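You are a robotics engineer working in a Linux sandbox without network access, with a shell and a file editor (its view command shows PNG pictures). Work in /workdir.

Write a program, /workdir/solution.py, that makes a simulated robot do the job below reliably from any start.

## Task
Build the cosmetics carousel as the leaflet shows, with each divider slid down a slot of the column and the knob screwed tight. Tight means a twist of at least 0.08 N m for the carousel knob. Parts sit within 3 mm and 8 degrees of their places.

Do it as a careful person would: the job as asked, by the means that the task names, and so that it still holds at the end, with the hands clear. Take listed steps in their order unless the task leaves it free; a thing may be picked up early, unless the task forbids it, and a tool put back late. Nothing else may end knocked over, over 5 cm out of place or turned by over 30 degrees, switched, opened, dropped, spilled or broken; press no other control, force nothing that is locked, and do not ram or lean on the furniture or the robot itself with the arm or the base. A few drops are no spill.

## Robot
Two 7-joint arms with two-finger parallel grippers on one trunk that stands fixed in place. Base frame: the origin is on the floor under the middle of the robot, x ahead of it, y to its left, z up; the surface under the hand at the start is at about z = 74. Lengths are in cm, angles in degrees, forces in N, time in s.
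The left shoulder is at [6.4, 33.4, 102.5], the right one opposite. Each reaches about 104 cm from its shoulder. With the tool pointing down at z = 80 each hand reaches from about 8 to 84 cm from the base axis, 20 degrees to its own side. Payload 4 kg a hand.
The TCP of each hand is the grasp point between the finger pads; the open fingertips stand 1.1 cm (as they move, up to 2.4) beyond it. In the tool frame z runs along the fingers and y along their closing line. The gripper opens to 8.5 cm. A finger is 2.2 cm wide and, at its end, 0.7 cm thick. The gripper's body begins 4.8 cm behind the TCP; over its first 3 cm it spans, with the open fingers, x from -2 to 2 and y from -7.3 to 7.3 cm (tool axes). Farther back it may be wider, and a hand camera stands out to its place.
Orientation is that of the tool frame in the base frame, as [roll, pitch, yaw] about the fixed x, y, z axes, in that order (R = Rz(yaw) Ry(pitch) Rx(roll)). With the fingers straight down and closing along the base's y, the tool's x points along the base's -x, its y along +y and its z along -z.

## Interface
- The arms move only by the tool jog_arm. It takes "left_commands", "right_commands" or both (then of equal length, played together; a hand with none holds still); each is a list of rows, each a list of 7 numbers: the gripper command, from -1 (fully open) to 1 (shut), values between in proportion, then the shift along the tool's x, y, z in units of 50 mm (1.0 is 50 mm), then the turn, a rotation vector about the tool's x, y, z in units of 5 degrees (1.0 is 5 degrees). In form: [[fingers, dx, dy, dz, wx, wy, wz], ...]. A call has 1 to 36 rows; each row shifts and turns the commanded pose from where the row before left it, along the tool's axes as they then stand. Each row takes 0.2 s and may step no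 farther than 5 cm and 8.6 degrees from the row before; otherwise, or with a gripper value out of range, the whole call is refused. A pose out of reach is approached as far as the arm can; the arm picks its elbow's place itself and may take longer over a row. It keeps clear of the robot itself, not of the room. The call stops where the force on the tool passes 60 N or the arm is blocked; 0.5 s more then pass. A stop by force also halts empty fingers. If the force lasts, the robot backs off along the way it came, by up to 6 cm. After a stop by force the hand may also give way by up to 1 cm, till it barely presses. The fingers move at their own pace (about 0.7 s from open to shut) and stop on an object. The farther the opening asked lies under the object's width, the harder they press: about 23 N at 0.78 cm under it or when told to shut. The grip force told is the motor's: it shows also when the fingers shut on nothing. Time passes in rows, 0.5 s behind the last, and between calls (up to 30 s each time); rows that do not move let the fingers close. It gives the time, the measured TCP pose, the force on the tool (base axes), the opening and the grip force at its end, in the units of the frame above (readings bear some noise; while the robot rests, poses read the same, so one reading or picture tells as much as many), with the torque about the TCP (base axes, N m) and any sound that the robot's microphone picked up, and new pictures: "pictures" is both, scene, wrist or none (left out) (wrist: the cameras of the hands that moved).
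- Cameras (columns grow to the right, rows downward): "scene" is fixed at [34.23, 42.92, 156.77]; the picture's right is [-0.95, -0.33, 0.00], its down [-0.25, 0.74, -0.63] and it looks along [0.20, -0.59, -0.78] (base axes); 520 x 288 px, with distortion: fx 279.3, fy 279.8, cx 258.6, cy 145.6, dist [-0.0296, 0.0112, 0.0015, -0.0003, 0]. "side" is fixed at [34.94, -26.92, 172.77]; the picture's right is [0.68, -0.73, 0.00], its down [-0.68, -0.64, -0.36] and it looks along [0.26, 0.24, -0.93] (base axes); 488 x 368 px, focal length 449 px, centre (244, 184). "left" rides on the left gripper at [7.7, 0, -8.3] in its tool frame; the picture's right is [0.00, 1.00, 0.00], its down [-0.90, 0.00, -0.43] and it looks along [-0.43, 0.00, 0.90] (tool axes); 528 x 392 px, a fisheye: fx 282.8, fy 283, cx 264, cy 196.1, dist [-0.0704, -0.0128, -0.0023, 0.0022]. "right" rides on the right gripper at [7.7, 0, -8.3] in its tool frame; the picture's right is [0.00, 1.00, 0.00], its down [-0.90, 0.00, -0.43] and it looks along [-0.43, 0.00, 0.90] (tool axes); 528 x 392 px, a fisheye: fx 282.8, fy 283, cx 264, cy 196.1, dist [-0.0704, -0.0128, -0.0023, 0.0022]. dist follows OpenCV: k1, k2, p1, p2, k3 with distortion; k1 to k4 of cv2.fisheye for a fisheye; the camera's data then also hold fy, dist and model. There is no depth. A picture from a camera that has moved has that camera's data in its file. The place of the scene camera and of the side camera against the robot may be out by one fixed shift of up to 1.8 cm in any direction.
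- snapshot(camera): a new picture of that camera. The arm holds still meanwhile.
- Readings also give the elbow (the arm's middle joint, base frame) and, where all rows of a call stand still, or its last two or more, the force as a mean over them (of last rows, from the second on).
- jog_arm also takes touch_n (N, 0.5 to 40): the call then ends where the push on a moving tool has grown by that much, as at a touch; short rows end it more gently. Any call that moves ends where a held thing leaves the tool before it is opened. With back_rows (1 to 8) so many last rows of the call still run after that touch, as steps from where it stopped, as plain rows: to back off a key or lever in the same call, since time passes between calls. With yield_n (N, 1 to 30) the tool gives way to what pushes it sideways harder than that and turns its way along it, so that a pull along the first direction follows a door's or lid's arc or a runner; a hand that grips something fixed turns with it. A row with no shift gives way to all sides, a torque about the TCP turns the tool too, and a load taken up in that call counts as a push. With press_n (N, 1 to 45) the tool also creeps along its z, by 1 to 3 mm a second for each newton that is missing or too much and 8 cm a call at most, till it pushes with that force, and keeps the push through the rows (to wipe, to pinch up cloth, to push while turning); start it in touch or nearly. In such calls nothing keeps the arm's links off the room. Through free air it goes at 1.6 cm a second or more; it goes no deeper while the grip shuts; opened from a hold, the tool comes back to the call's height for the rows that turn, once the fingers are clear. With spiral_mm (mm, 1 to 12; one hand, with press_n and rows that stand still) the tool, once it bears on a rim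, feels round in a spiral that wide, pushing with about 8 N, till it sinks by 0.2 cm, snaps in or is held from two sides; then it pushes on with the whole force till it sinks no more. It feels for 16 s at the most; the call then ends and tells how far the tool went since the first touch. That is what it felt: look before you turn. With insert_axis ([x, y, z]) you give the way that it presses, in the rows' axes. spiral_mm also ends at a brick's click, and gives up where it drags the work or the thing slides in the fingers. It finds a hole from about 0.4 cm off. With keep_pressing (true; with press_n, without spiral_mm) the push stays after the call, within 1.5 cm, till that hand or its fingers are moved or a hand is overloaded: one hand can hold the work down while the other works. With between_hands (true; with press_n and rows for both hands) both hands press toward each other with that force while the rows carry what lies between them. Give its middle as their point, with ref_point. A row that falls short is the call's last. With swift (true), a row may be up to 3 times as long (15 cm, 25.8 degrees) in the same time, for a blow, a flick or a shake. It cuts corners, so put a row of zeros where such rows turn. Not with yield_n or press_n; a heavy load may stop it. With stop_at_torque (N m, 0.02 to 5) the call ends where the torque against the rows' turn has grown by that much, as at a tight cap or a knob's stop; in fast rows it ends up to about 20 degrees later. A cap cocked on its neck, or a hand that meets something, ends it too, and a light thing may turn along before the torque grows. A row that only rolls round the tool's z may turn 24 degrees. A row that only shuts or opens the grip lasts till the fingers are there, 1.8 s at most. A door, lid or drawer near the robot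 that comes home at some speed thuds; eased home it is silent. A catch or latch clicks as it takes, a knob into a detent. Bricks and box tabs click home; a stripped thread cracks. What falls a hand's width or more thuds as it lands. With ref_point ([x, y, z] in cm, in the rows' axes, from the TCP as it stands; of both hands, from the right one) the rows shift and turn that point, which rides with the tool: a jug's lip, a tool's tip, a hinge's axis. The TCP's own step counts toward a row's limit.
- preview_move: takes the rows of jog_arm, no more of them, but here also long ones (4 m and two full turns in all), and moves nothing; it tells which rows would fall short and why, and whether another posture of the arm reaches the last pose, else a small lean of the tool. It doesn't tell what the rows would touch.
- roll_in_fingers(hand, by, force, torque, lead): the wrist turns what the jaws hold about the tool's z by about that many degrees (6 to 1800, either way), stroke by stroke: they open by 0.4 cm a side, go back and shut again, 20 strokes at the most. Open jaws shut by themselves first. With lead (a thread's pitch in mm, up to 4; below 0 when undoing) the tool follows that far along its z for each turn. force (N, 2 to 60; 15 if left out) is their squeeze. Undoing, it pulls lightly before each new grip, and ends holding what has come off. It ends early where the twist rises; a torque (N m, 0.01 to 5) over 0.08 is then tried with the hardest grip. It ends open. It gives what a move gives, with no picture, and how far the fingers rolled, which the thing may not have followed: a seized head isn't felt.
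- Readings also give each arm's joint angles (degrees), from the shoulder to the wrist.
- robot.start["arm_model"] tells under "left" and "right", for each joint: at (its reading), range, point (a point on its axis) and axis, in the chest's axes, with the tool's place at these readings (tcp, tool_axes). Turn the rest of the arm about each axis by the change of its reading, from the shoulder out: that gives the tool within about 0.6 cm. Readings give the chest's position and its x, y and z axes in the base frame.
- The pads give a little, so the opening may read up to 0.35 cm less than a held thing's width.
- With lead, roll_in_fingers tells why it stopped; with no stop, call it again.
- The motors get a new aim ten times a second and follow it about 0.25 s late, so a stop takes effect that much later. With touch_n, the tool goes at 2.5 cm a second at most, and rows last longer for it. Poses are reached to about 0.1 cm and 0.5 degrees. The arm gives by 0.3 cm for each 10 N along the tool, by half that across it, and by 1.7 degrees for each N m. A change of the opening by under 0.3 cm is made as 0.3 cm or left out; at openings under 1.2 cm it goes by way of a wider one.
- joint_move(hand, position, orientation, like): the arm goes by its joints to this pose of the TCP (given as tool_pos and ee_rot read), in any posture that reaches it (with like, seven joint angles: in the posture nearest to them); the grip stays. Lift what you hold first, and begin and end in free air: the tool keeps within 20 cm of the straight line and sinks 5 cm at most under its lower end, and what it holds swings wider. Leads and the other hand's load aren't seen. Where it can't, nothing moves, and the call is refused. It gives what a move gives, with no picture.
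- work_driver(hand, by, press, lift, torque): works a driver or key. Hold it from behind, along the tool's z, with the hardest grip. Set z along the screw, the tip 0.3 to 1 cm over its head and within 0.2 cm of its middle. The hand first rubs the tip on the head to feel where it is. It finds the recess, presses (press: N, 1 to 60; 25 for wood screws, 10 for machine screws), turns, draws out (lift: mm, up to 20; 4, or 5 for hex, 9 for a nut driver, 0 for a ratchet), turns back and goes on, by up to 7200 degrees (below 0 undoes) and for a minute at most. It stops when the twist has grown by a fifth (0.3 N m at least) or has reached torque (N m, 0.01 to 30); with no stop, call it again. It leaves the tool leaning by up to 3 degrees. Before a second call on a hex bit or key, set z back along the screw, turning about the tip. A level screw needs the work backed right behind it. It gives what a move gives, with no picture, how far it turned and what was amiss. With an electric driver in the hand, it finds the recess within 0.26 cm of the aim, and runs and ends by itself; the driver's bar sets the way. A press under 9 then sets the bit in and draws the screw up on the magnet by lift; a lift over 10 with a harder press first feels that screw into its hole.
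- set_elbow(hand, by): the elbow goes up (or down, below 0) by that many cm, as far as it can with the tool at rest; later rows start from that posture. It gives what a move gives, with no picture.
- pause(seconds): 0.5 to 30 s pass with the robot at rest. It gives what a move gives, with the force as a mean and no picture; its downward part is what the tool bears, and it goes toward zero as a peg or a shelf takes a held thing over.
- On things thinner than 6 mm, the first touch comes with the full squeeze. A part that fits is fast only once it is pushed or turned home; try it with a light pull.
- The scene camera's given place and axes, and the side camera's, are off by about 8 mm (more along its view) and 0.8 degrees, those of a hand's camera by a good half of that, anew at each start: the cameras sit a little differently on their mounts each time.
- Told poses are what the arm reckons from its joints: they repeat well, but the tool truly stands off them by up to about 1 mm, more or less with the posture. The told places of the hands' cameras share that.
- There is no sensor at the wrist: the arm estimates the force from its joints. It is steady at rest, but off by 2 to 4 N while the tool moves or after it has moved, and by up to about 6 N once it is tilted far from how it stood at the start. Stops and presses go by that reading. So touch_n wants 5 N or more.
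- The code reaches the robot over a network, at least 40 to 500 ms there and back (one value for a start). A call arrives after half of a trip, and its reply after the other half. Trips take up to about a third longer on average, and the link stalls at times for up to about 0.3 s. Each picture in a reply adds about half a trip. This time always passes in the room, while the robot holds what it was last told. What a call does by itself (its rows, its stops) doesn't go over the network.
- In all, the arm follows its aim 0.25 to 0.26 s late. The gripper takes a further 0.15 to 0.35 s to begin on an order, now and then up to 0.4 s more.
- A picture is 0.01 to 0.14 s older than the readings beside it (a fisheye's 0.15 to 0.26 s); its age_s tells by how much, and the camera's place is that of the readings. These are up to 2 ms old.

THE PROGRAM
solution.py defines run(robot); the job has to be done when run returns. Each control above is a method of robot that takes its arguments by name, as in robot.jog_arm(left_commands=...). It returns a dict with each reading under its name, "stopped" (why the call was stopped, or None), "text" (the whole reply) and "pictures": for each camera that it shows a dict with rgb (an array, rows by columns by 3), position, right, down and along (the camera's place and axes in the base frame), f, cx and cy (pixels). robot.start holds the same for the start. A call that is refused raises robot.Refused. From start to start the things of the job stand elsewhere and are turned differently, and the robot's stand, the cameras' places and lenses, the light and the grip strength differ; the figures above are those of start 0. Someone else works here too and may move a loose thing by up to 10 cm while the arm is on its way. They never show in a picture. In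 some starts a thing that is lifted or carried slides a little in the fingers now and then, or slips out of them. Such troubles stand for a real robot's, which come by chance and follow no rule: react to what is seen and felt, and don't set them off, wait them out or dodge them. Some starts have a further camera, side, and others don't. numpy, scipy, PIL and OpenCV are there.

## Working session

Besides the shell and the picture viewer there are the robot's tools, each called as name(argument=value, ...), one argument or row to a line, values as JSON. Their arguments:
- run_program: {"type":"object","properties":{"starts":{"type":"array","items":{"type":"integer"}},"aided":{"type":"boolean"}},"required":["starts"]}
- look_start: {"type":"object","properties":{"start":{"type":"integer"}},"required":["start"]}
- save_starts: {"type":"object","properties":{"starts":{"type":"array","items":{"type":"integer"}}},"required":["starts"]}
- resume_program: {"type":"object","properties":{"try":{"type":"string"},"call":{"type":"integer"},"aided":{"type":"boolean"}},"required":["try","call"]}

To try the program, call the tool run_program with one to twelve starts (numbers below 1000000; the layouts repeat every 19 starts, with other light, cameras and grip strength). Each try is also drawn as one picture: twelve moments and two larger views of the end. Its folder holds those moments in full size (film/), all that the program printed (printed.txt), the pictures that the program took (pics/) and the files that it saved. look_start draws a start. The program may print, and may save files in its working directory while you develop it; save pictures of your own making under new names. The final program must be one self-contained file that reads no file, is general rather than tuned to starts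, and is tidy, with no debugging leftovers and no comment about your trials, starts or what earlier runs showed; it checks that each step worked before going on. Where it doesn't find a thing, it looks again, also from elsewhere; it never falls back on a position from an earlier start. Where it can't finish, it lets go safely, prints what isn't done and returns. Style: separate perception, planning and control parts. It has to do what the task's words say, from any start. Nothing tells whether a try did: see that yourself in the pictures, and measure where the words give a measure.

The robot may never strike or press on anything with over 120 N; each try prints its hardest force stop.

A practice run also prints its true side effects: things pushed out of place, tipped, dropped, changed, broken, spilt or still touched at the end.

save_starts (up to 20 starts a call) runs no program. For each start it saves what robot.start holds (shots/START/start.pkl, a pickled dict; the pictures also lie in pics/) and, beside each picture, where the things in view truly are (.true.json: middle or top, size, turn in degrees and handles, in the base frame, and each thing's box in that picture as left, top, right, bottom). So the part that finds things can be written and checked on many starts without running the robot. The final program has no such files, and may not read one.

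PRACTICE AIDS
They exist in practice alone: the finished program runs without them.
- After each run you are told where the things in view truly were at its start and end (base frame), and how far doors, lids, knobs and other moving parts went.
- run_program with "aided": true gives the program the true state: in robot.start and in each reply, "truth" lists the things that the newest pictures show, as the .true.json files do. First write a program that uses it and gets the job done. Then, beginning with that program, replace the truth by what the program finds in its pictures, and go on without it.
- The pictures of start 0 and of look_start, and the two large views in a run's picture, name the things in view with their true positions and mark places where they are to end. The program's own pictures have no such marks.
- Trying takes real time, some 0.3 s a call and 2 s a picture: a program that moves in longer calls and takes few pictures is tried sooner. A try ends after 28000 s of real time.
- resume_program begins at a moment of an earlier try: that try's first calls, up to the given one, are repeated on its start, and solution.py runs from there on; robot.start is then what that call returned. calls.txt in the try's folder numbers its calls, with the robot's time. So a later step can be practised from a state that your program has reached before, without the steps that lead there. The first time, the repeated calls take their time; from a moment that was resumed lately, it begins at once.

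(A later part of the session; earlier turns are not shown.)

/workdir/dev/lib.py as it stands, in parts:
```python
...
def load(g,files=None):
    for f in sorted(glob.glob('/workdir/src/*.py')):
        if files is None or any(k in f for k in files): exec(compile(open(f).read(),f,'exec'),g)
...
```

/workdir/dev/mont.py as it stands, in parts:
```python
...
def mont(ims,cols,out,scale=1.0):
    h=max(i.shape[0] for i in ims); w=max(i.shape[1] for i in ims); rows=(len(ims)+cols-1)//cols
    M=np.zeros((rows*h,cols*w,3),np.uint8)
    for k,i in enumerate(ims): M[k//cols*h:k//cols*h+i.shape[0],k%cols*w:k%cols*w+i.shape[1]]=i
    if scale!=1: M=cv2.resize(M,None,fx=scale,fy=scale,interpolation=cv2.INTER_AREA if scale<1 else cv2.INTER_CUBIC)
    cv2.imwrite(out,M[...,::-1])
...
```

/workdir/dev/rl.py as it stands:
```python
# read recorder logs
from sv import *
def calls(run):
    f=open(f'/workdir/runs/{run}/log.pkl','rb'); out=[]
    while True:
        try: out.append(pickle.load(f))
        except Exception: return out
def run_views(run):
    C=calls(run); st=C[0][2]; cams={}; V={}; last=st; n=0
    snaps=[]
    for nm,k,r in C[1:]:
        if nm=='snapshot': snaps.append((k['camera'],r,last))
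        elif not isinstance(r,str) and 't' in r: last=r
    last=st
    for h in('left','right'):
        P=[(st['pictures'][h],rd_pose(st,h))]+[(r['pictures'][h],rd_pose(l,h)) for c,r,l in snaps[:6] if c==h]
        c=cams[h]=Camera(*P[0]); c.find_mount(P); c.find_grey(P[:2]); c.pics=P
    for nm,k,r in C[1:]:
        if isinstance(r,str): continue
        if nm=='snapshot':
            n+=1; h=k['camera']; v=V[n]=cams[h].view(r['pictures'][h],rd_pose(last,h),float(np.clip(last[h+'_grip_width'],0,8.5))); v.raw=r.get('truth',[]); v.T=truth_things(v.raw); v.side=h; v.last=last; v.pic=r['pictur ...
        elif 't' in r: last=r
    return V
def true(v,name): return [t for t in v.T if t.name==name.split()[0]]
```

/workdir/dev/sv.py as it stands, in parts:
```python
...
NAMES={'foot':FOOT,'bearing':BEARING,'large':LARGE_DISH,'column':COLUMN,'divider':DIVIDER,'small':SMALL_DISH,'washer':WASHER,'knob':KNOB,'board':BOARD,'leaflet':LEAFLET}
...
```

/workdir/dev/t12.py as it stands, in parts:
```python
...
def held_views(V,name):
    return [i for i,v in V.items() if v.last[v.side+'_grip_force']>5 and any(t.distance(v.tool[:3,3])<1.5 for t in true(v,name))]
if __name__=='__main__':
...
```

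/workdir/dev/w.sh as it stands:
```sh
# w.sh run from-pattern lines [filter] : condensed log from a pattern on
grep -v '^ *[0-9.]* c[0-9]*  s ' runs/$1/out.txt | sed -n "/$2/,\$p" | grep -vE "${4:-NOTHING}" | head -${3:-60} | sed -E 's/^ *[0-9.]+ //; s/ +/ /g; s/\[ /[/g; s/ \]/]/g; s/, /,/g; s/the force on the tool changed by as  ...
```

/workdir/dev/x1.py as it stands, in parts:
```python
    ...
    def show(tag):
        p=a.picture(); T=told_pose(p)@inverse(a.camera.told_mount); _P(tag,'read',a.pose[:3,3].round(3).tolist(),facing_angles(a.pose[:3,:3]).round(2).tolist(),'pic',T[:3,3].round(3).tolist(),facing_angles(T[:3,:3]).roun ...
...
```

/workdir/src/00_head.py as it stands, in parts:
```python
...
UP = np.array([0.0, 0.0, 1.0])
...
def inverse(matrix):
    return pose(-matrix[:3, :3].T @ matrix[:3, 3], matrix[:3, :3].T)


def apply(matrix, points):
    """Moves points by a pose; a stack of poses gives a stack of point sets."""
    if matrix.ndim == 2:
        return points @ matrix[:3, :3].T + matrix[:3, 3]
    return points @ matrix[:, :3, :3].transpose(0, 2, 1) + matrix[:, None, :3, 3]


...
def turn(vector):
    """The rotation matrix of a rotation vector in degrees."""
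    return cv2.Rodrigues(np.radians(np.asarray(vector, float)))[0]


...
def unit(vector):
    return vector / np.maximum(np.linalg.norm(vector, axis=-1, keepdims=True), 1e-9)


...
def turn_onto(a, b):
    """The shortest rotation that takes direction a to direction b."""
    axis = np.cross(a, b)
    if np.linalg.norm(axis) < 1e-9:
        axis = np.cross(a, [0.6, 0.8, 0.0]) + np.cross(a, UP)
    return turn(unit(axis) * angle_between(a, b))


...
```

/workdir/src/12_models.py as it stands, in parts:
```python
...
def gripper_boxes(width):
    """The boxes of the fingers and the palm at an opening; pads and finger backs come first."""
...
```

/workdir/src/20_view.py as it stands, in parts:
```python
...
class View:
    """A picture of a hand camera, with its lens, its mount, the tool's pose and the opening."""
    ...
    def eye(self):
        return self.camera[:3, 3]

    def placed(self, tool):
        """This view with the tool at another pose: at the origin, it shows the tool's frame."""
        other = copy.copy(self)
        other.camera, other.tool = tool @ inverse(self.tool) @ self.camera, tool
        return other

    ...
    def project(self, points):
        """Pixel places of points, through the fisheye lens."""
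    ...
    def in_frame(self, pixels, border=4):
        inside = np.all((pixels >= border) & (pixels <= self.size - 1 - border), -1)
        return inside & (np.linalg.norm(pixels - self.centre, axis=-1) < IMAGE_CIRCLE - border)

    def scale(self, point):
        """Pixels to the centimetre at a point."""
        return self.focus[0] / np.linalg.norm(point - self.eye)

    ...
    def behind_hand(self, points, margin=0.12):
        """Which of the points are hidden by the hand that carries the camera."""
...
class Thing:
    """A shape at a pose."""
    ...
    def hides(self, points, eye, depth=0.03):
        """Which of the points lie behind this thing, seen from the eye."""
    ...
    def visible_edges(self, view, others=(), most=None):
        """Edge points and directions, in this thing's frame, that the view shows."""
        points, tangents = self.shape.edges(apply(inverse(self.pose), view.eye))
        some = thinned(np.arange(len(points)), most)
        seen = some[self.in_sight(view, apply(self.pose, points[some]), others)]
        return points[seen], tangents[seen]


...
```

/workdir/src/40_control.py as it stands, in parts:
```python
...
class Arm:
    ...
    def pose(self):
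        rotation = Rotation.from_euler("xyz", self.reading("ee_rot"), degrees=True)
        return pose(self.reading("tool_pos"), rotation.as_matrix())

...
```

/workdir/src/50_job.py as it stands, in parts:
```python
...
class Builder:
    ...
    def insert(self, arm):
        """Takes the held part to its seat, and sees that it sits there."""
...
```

View /workdir/v/a.png

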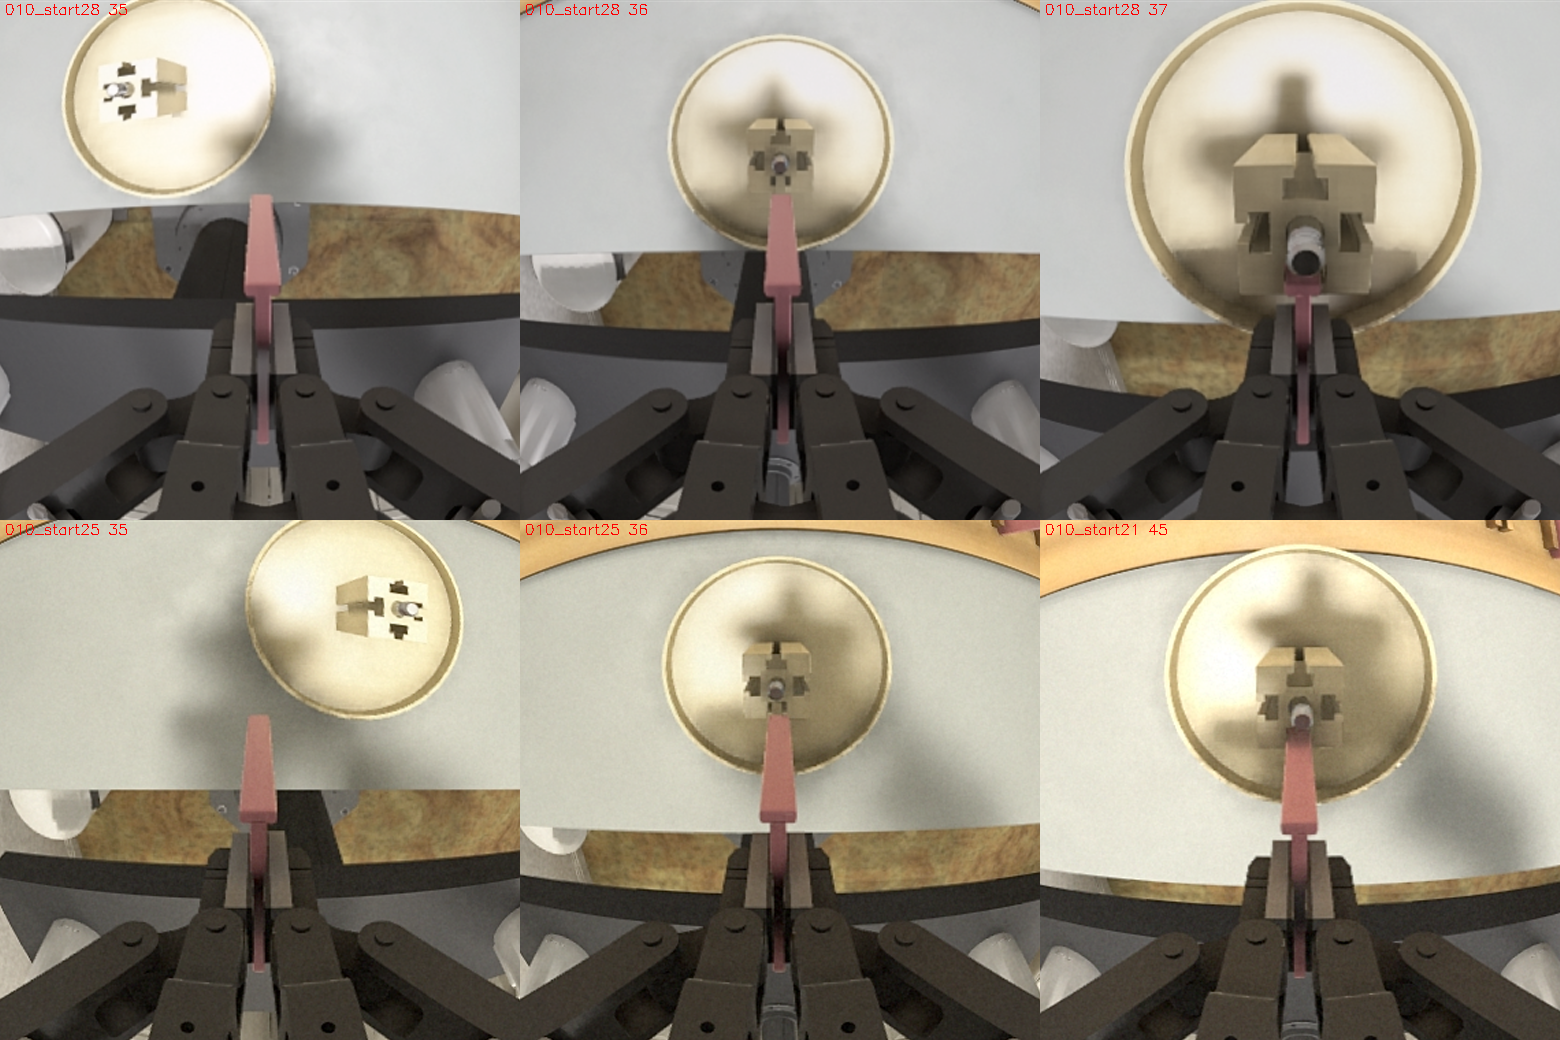

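```bash
cd /workdir; echo 19; sh dev/w.sh 010_start19 '===== divider 1' 22 'look #|plan' 150 | tail -11; echo 29;  sh dev/w.sh 010_start29 '===== column' 44 'look #| . jog_ . [0-9]+  \[' 170; echo 21; sh dev/w.sh 010_start21 '===== bearing' 40 'look #| . jog_ . [0-9]+  \[' 170
```

```text
19
c101 TROUBLE the right arm fell short of a pose
c102 r 5 [32.68,-2.83,98.41] F [1.7,1.1,0.0] w 0.4 j [175 -43 91 101 43 81 -15] 
c102 TROUBLE the right arm fell short of a pose
c103 r 5 [32.62,-2.74,98.52] F [1.1,1.5,-0.8] w 0.4 j [175 -43 91 101 43 80 -15] 
c103 TROUBLE the right arm fell short of a pose
c104 r 5 [32.57,-2.65,98.51] F [1.1,1.6,-0.3] w 0.4 j [175 -43 91 101 43 80 -15] 
c104 TROUBLE the right arm fell short of a pose
c105 r 5 [32.57,-2.65,98.51] F [1.1,1.6,-0.3] w 0.4 j [175 -43 91 101 43 80 -15] 
c105 TROUBLE the right arm fell short of a pose
c106 l 1 [32.08,48.05,102.06] F [0.2,-0.1,1.2] w 8.53 j [-48 2 -18 110 1 69 29] 
c107 r 11 [39.57,-22.23,85.51] F [2.4,1.5,0.5] w 0.4 j [149 -41 111 121 49 54 -51] 
29
c70 ===== column real 453
c70 plan column left [78.59 9.48 80.41] [-0.2 24. -0.1] final=False
c74 id 0.44 column [78.36 9.5 78.7] tilt39.0 az-0 yaw89.8 TRUE [78.3,9.5,78.6] y90.0 t39
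c74 plan column left [78.48 9.5 80.57] [179.8 -25. -0.1] final=True
c78 id 0.40 column [78.38 9.47 78.62] tilt39.3 az-0 yaw90.0 TRUE [78.3,9.5,78.6] y90.0 t39
c78 id 0.40 column [78.38 9.47 78.62] tilt39.3 az-0 yaw90.0 TRUE [78.3,9.5,78.6] y90.0 t39
c78 id 0.40 column [78.38 9.47 78.62] tilt39.3 az-0 yaw90.0 TRUE [78.3,9.5,78.6] y90.0 t39
c78 plan column left [78.51 9.46 80.49] [179.9 -25. -0.4] final=True
c80 l 7 T [78.5,9.49,80.55] F [-0.7,-0.7,-0.9] w 5.8 j [12 62 -25 58 45 45 133] 
c80 lower left 0.06 err [-0.01 0.03 0.06]
c87 hand 0.30 [1.45 -0.01 4.63] d[0.55 -0.01 2.99] rot[0.3 -8.1 -0.2] world [39.02 -6.87 92.05] TRUE [39.0,-6.9,92.0] y0.0 t7
c87 id 0.08 large dish [38.88 -0.21 77.45] tilt1.1 az-115 yaw60.0 TRUE [39.1,0.1,77.6] y-156.0 t0
c87 id 0.00 None TRUE [39.1,0.1,77.6] y-156.0 t0
c87 TROUBLE the carousel isn't where it was
c91 hand 0.51 [0.1 -0.01 5.72] d[-1.35 0. 1.09] rot[-0.4 -10.8 0.4] world [38.99 -6.12 94.27] TRUE [39.0,-4.5,93.7] y0.0 t2
c91 id 0.42 large dish [39.1 -0.04 77.54] tilt1.0 az-54 yaw60.0 TRUE [39.1,0.1,77.6] y-156.0 t0
c91 rod 0.91 [39.01 0.04 87.98] stack [39.1 -0.04 81.] TRUE [39.0,0.1,81.0] y120.0 t0
c91 aim end [39.02 4.04 85.66] [90.3 -45.5 0.3] rise 10.90
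c93 l 10 T [39.04,4.06,95.41] F [0.5,0.1,-1.5] w 3.59 j [8 20 -4 122 -65 49 -53] 
c93 lower left 0.05 err [0.02 0.02 0.05]
c94 hand 0.50 [0.3 -0. 5.53] d[0.2 0. -0.19] rot[0.1 0.1 0.] world [39.03 0.32 91.32] TRUE [39.0,1.8,91.1] y0.0 t12
c95 l 23 T [39.03,4.26,92.93] F [-0.8,1.7,-2.4] w 3.59 j [8 23 -4 124 -68 46 -47] stopped in row 8 (left hand): TOUCH
c96 l 18 T [39.05,4.3,92.67] F [0.1,2.1,-1.7] w 3.59 j [8 24 -5 124 -69 46 -46] stopped in row 3 (left hand): TOUCH
c97 l 18 T [39.05,4.35,92.46] F [0.0,1.5,-0.9] w 3.59 j [8 24 -5 124 -69 46 -46] stopped in row 3 (left hand): TOUCH
c98 l 17 T [39.03,4.32,92.51] F [0.0,2.2,-1.7] w 3.59 j [8 24 -5 124 -69 46 -46] stopped in row 3 (left hand): TOUCH
c98 lower left 6.85 err [0.01 0.28 6.85]
c103 id 0.00 None TRUE [46.0,12.2,75.8] y88.0 t90
c103 id 0.02 column [45.65 -3.44 80.86] tilt39.6 az133 yaw-102.7 TRUE [46.0,12.2,75.8] y88.0 t90
c103 id 0.03 column [43.7 -4.15 80.61] tilt40.5 az125 yaw-117.7 TRUE [46.0,12.2,75.8] y88.0 t90
c103 TROUBLE the column isn't where it was
c103 HUNT column
c110 id 0.40 column [46.01 12.15 75.85] tilt89.8 az88 yaw178.2 TRUE [46.0,12.2,75.8] y88.0 t90
c110 plan column None
c110 TROUBLE there is no room or reach to grip the column
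c110 HUNT column
c119 id 0.29 column [45.99 12.18 75.85] tilt89.3 az-92 yaw-1.7 TRUE [46.0,12.2,75.8] y88.0 t90
c119 id 0.29 column [45.81 12.19 75.85] tilt89.0 az-91 yaw-1.3 TRUE [46.0,12.2,75.8] y88.0 t90
c119 plan column None
c119 TROUBLE there is no room or reach to grip the column
c119 HUNT column
c127 id 0.33 column [45.99 12.14 75.82] tilt88.2 az-91 yaw-1.4 TRUE [46.0,12.2,75.8] y88.0 t90
c127 id 0.33 column [45.99 12.14 75.82] tilt87.9 az-91 yaw-1.4 TRUE [46.0,12.2,75.8] y88.0 t90
c127 plan column None
c127 TROUBLE there is no room or reach to grip the column
21
c27 ===== bearing real 261
c27 plan bearing left [69.34 35.12 77.63] [108. -36. 0.] final=True
c31 id 0.53 bearing [69.5 34.48 75.93] tilt0.2 az-132 yaw0.2 TRUE [69.5,34.5,75.9] y90.0 t0
c31 plan bearing left [69.32 35.02 77.71] [107.9 -36. -0.] final=True
c33 l 8 T [69.34,35.03,77.65] F [0.5,1.0,2.0] w 7.35 j [-28 63 -19 68 -25 53 -74] 
c33 lower left -0.06 err [0.02 0.01 -0.06]
c35 TROUBLE the bearing slipped out of the fingers
c36 HUNT bearing
c42 id 0.57 bearing [69.48 34.64 76.04] tilt0.8 az76 yaw0.1 TRUE [69.5,34.6,75.9] y86.0 t0
c42 plan bearing left [69.32 35.19 77.81] [105.9 -36. 0.] final=True
c46 id 0.54 bearing [69.48 34.58 75.94] tilt0.4 az-80 yaw0.1 TRUE [69.5,34.6,75.9] y86.0 t0
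c46 plan bearing left [69.38 35.15 77.71] [99.9 -36. 0.] final=True
c48 l 8 T [69.34,35.14,77.72] F [0.1,-0.8,0.9] w 7.32 j [-25 65 -16 61 -24 62 -69] 
c48 lower left 0.01 err [-0.04 -0.01 0.01]
c54 hand 0.62 [0.54 0.01 1.82] d[-0.04 0.01 0.04] rot[0.5 0. -0.3] world [38.03 -4.5 89.78] TRUE [38.1,-4.5,89.8] y16.0 t1
c54 id 0.52 foot [44.05 0.01 81.] tilt0.2 az-143 yaw-0.0 TRUE [44.0,0.0,81.0] y83.0 t0
c54 rod 0.86 [44.03 -0.01 88.01] stack [44.05 0.01 81.] TRUE [44.0,0.0,81.0] y83.0 t0
c54 aim end [44.57 0.33 78.14] [29.6 -36. -0.7] rise 12.10
c56 l 10 T [44.56,0.34,88.99] F [0.0,2.6,-0.1] w 5.19 j [8 53 -31 71 -7 78 -59] 
c56 lower left -0.05 err [-0.01 0.01 -0.05]
c57 hand 0.62 [0.58 0.01 1.74] d[0.05 0. -0.08] rot[-0. 0. 0.] world [44.1 0.04 87.24] TRUE [44.1,0.0,87.2] y16.0 t0
c58 l 25 T [44.57,0.3,78.12] F [-1.1,-0.4,-0.8] w 5.19 j [9 62 -28 73 -6 68 -54] 
c58 lower left -0.02 err [0. -0.03 -0.02]
c63 id 0.46 bearing [44.09 -0.02 76.04] tilt0.1 az30 yaw-150.0 TRUE [44.1,0.0,76.0] y16.0 t0
c63 ===== large dish real 380
c63 plan large dish left [65.4 28.84 77.89] [0.7 -0. 0.] final=True
c67 id 0.64 large dish [65.46 20.51 76.01] tilt0.3 az107 yaw-0.1 TRUE [65.5,20.5,76.0] y90.0 t0
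c67 plan large dish left [65.19 28.83 77.95] [1.9 -0. 0.] final=True
c69 l 7 T [65.23,28.82,77.97] F [-0.4,-0.3,1.9] w 2.52 j [-7 56 -23 72 22 57 -20] 
c69 lower left 0.02 err [0.04 -0.01 0.02]
c75 hand 0.81 [0.21 8.26 2.05] d[0.21 -0.07 0.11] rot[0.6 -0.1 -0.] world [36.81 -4.54 90.33] TRUE [36.9,-4.6,90.3] y60.0 t1
c75 id 0.49 foot [44. 0.05 81.06] tilt0.1 az48 yaw0.0 TRUE [44.0,0.0,81.0] y83.0 t0
c75 rod 0.80 [44. 0.05 88.06] stack [44. 0.05 81.] TRUE [44.0,0.0,81.0] y83.0 t0
c75 aim end [47.96 7.33 79.77] [-30. 0.1 -0.6] rise 11.35
c77 l 10 T [47.92,7.28,89.87] F [-2.3,-0.6,0.3] w 0.33 j [9 38 -36 89 24 60 -21] 
c77 lower left -0.05 err [-0.04 -0.05 -0.05]
c78 hand 0.78 [0.15 8.24 2.74] d[-0.06 -0.02 0.69] rot[0.9 0.3 -0.] world [43.92 0.03 87.23] TRUE [44.0,0.0,87.2] y60.0 t1
c78 TROUBLE the large dish didn't go in
c83 hand 0.82 [0.15 8.24 2.79] d[-0. -0.01 0.05] rot[0.4 -0. -0.] world [36.55 -4.37 90.38] TRUE [36.6,-4.4,90.4] y60.0 t0
c83 id 0.49 foot [44.02 0.07 81.08] tilt0.1 az109 yaw0.0 TRUE [44.0,0.0,81.0] y83.0 t0
```

```bash
cd /workdir; cat > dev/t13.py <<'E'
from rl import *
# truth of held things in the tool frame, for each look
for run in sys.argv[1:]:
    V=run_views(run); out=[]; last=None
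    for i,v in V.items():
        if v.last[v.side+'_grip_force']>5:
            c=[(np.linalg.norm(np.array(t['centre'])-v.tool[:3,3])-(6 if 'dish' in t['name'] else 0),t) for t in v.raw if 'size' in t and t['size'] and t['centre'][2]>81.5]
            if not c: continue
            t=min(c,key=lambda e:e[0])[1]; p=apply(inverse(v.tool),np.array(t['centre'],float)); n=t['name'].split()[-1][:4]
            if last is None or last[0]!=n or np.linalg.norm(p-last[1])>.25: out.append(f"{i}:{n} {p.round(1).tolist()}")
            last=(n,p)
        else: last=None
    print(run[-2:],' '.join(out).replace(', ',','))
E
python3 dev/t13.py 010_start{19,20,21,22,24,29}; python3 - <<'E'
import sys; sys.path.insert(0,'/workdir/dev')
from rl import *
V=run_views('010_start29'); idx=[i for i,v in V.items() if v.last['left_grip_force']>5][-5:]
mont([show(V[i],np.zeros((0,3)),500,r=230,c=(264,196),gamma=.8,txt=str(i)) for i in idx+[idx[0]-1]],3,'/workdir/v/a.png',1)
E
sh dev/w.sh 010_start29 '^ *[0-9.]* c79 ' 9 'look #' 170;  sh dev/w.sh 010_start19 '===== column' 20 'look #| . jog_ . [0-9]+  \[' 170 | grep -E 'plan|hand|aim'
```

```text
19 9:foot [0.0,-0.0,6.6] 14:bear [0.6,-0.1,1.7] 21:dish [0.1,8.2,2.2] 28:colu [1.5,-0.0,4.1]
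20 9:foot [-0.0,0.0,6.7] 14:bear [0.6,-0.0,1.8] 21:dish [-0.1,-8.2,2.1] 28:colu [-0.1,0.0,4.4] 35:divi [-0.4,-0.0,4.5] 42:divi [-0.4,0.0,4.7] 49:divi [0.2,0.0,4.7] 56:divi [1.0,-0.0,4.3] 63:dish [0.1,-5.0,2.3] 70:wash [0.1,0.0,1.9] 71:dish [2.0,0.0,4.9] 72:dish [0.1,0.1,2.3] 77:knob [0.0,-0.1,1.9] 78:dish [2.1,-0.0,6.1] 79:dish [0.0,0.1,4.4]
21 9:foot [-1.2,0.0,6.4] 19:bear [0.6,-0.0,1.8] 26:dish [0.3,8.2,2.1] 28:dish [0.2,8.2,2.8] 36:colu [-0.7,0.0,4.3] 37:colu [-0.6,0.0,4.6] 43:divi [-0.4,-0.0,4.5] 53:divi [-0.8,-0.0,4.4] 54:divi [-0.8,0.0,4.9] 65:divi [-0.6,0.1,4.7]
22 9:foot [-0.1,-0.0,6.6] 14:bear [0.6,-0.0,1.9] 21:dish [-0.3,-8.2,2.1] 28:colu [-0.0,-0.1,4.4] 35:divi [-0.6,0.0,4.6] 45:divi [-0.7,-0.0,4.4]
24 9:foot [-0.1,0.1,6.7] 14:bear [0.6,0.0,1.7] 21:dish [0.0,-8.2,2.2] 28:colu [-0.7,-0.0,4.3] 35:divi [-0.7,-0.0,4.6] 44:divi [-1.1,0.0,4.5] 46:divi [0.4,-0.1,4.6]
29 9:foot [-0.0,-0.0,6.8] 14:bear [0.6,-0.0,1.8] 21:dish [-0.1,8.2,2.1] 22:dish [-0.0,8.2,2.5] 30:colu [1.5,-0.0,4.6]
c79 l 5 [78.53,9.47,82.45] F [-0.3,-0.9,0.5] w 5.8 j [11 61 -26 57 44 48 134] 
c80 l 7 T [78.5,9.49,80.55] F [-0.7,-0.7,-0.9] w 5.8 j [12 62 -25 58 45 45 133] 
c80 lower left 0.06 err [-0.01 0.03 0.06]
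c81 l 1 [78.5,9.49,80.57] F [-0.5,-1.2,-1.0] w 3.59 j [12 62 -25 58 45 45 133] 
c82 l 6 [78.5,9.47,83.96] F [-0.6,-0.6,0.1] w 3.59 j [11 60 -27 57 44 49 135] 
c83 l 36 [45.27,1.76,95.28] F [-0.4,0.4,-2.6] w 3.59 j [18 42 0 76 -34 84 -52] 
c84 l 10 [43.51,-3.4,95.23] F [-1.8,-1.1,-1.4] w 3.59 j [3 36 -13 118 -86 54 -30] 
c86 l 3 [39.03,-3.33,95.36] F [-0.3,-1.4,-2.8] w 3.59 j [3 34 -14 126 -92 53 -24] 
c87 hand 0.30 [1.45 -0.01 4.63] d[0.55 -0.01 2.99] rot[0.3 -8.1 -0.2] world [39.02 -6.87 92.05] TRUE [39.0,-6.9,92.0] y0.0 t7
c70 plan column left [37.87 -6.19 76.58] [22.2 55. -1.] final=True
c74 plan column left [37.81 -6.17 76.3] [20.6 63. 0.7] final=True
c82 hand 0.56 [1.46 -0.03 4.08] d[-0.02 -0.03 0.03] rot[0.5 -0.5 -0.5] world [33.02 10.62 93.8] TRUE [33.0,10.6,93.8] y-180.0 t1
c82 aim end [36.6 10.59 85.73] [-0.5 -27.1 -0.7] rise 11.00
c85 hand 0.57 [1.44 -0.02 4.09] d[-0.02 0.01 0.01] rot[-0.1 -0.1 -0.] world [36.07 10.52 91.25] TRUE [36.1,10.5,91.2] y-180.0 t0
```

View /workdir/v/a.png

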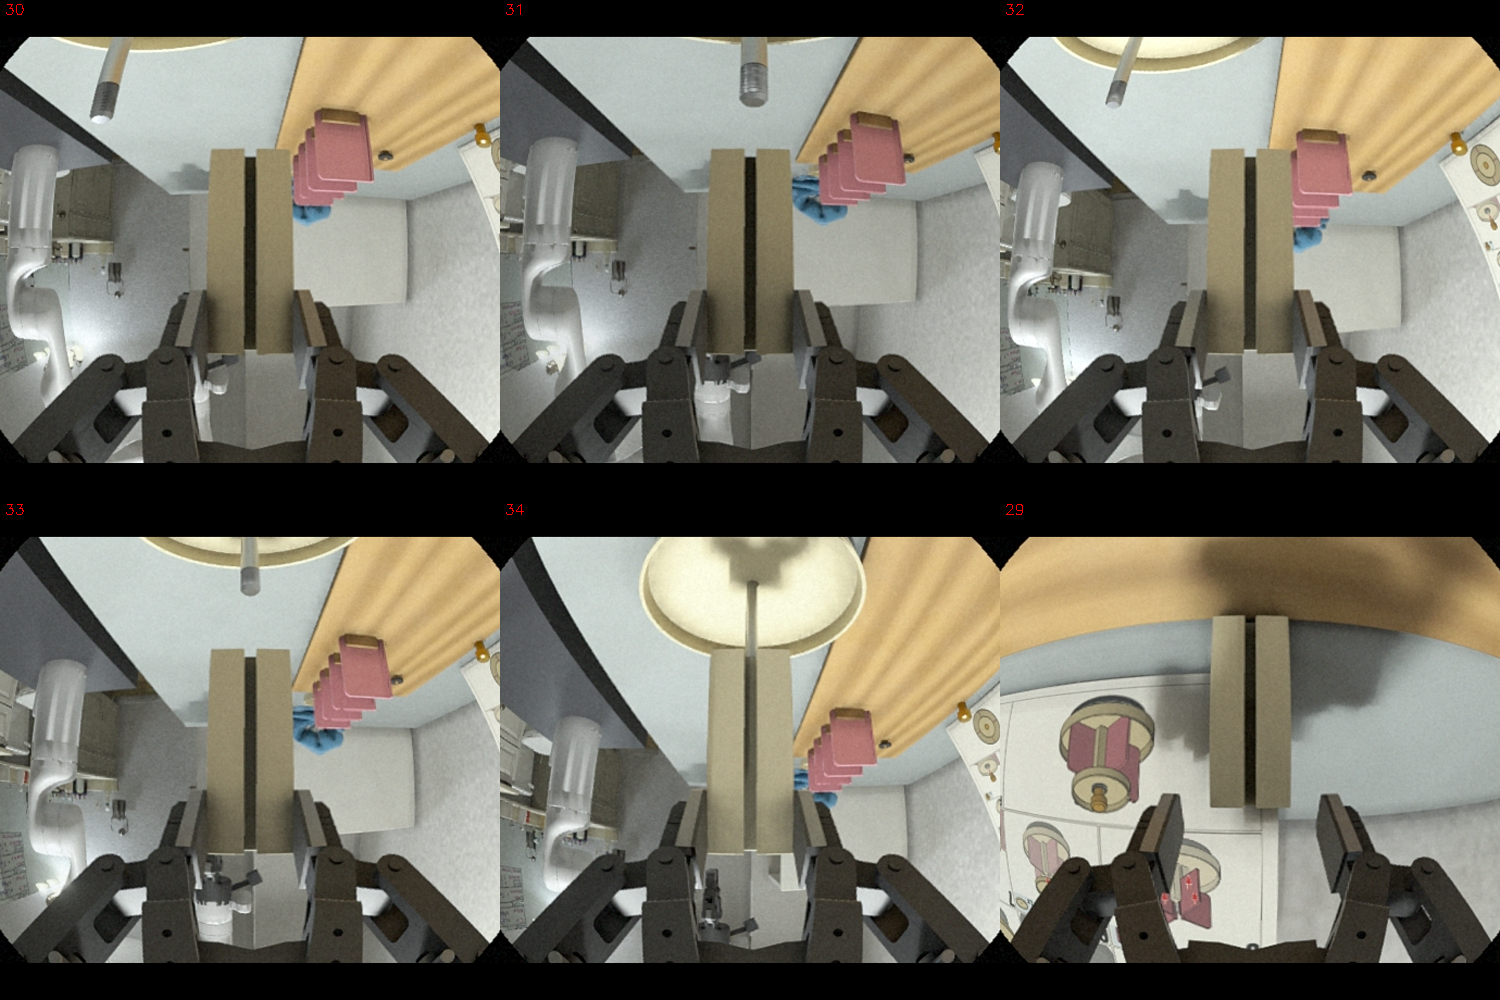

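```bash
cd /workdir; cat > dev/ih.py <<'E'
# in-hand test set: views with the true pose of the held thing in the tool frame
from rl import *
def inhand_cases(run):
    V=run_views(run); out=[]
    for i,v in V.items():
        if v.last[v.side+'_grip_force']<5: continue
        w=v.last[v.side+'_grip_width']
        def ok(t):
            n=t['name']
            return t.get('size') and any(k in n and lo<w<hi for k,lo,hi in(('bearing',4.6,5.5),('dish',.1,.7),('column',3.2,3.9),('divider',.2,.6),('washer',2.3,3),('knob',2.3,3),('foot',.6,1)))
        c=[t for t in v.raw if ok(t)]
        def miss(t):
            p=apply(inverse(v.tool),np.array(t['centre'],float)); want=8.3 if 'large' in t['name'] else 5.05 if 'small' in t['name'] else 0
            return abs(abs(p[1])-want)*3+abs(p[0])+abs(p[2]-(6.6 if 'foot' in t['name'] else 3))
        if not c: continue
        t=min(c,key=miss)
        if miss(t)>5: continue
        k=[k for k in NAMES if k in t['name']][0]; v.case=(run,i,k,apply(inverse(v.tool),np.array(t['centre'],float)),t['tilt']); v.raw=None; v.reply=None; v.pic=None; v.cam=None; out.append(v)
    return out
def guess(v,tilt=0):
    run,i,k,p,tl=v.case; up=v.tool[2,:3]; R=turn_onto(UP,up)
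    if k in('divider','column'): y=np.array([0,-1.,0]); z=unit(up*[1,0,1]); R=np.column_stack([np.cross(y,z),y,z])
    return Thing(k,NAMES[k],pose(p,turn([0,tilt,0])@R))
if __name__=='__main__':
    L=[v for r in sys.argv[1:] for v in inhand_cases(r)]
    pickle.dump([dict(v.__dict__,cache={},T=[(t.name,t.pose) for t in v.T]) for v in L],open('cache/ih.pkl','wb')); print(collections.Counter(v.case[2] for v in L))
def load_cases():
    L=[]
    for d in pickle.load(open('cache/ih.pkl','rb')):
        v=View.__new__(View); v.__dict__=d; v.T=[Thing(n,NAMES[n],p) for n,p in v.T]; v.boxes=gripper_boxes(float(v.last[v.side+'_grip_width'])); L.append(v)
    return L
E
python3 dev/ih.py 010_start{19,20,21,22,24,25,28,29}; cat > /tmp/t.py <<'E'
import sys; sys.path.insert(0,'/workdir/dev')
from ih import *
L=load_cases(); ims=[]
def pick(run,i): return [v for v in L if v.case[:2]==(run,i)][0]
for run,i,tl in(('010_start29',32,7),('010_start29',32,-7),('010_start19',28,0),('010_start20',28,0),('010_start28',35,0),('010_start25',35,0),('010_start20',35,0),('010_start22',35,0)):
    v=pick(run,i); t=guess(v,tl); u=v.placed(np.eye(4)); print(v.case)
    if i==32:
        t=guess(pick(run,30),tl); 
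    im=show(u,apply(t.pose,t.visible_edges(u)[0]),780,gamma=.8); ims.append(im[:,195:585])
mont(ims,4,'v/a.png',1)
E
python3 /tmp/t.py
```

```text
Counter({'divider': 98, 'large': 27, 'column': 26, 'bearing': 24, 'foot': 8, 'small': 3, 'washer': 3, 'knob': 3})
('010_start29', 32, 'column', array([1.51 , 0.023, 4.649]), 1)
('010_start29', 32, 'column', array([1.51 , 0.023, 4.649]), 1)
('010_start19', 28, 'column', array([ 1.488, -0.036,  4.104]), 0)
('010_start20', 28, 'column', array([-0.072,  0.002,  4.41 ]), 0)
('010_start28', 35, 'divider', array([-0.46 , -0.025,  4.36 ]), 0)
('010_start25', 35, 'divider', array([-0.38 ,  0.037,  4.5  ]), 0)
('010_start20', 35, 'divider', array([-0.45 , -0.003,  4.47 ]), 0)
('010_start22', 35, 'divider', array([-0.574,  0.017,  4.557]), 0)
```

View /workdir/v/a.png

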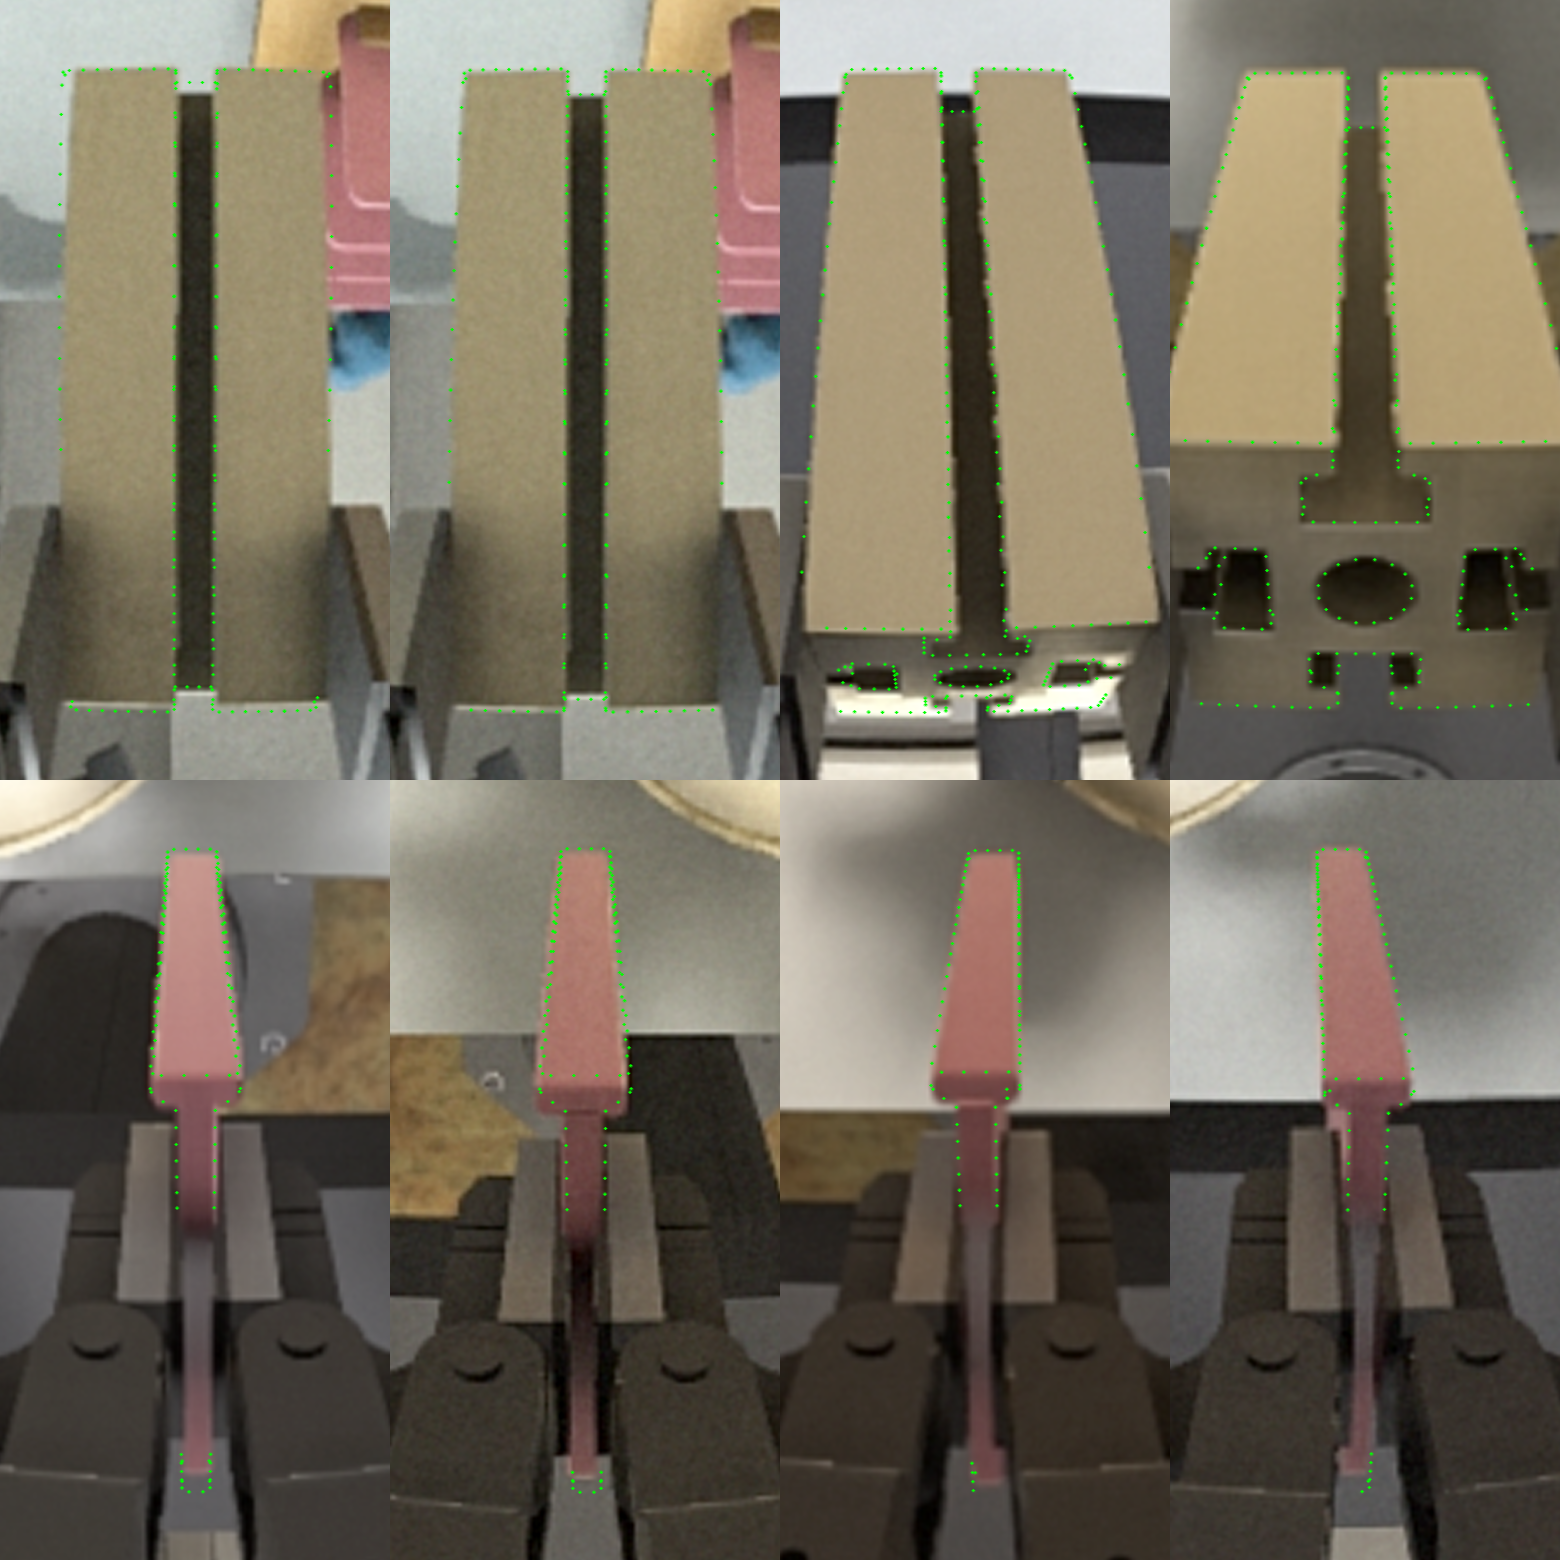

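```bash
cd /workdir; cat > /tmp/t.py <<'E'
import sys; sys.path.insert(0,'/workdir/dev')
from rl import *
c=[]
for r in ('010_start20','010_start21','010_start22'):
    for i,v in run_views(r).items():
        for t in true(v,'divider'):
            if t.tilt: continue
            p=t.position+[0,0,3]; d=v.eye-p; side=abs(unit(d)@t.pose[:3,1])
            if side>.55 and v.in_frame(v.project(p[None]),60)[0] and not v.behind_hand(p[None])[0] and not any(o.hides(p[None],v.eye)[0] for o in v.T if o is not t): c.append((np.linalg.norm(d)/side,r,i,v,t))
c.sort(key=lambda e:e[0]); ims=[]
for d,r,i,v,t in c[:6:2]:
    p=t.position+[0,0,2.5]
    for pts in (np.zeros((0,3)),apply(t.pose,t.visible_edges(v)[0])): ims.append(show(v,pts,510,r=4.6*v.scale(p),c=v.project(p),gamma=.8,txt=f'{r} {i}'))
mont(ims[::2]+ims[1::2],3,'v/a.png',1)
E
python3 /tmp/t.py
```

```text
(no output)
```

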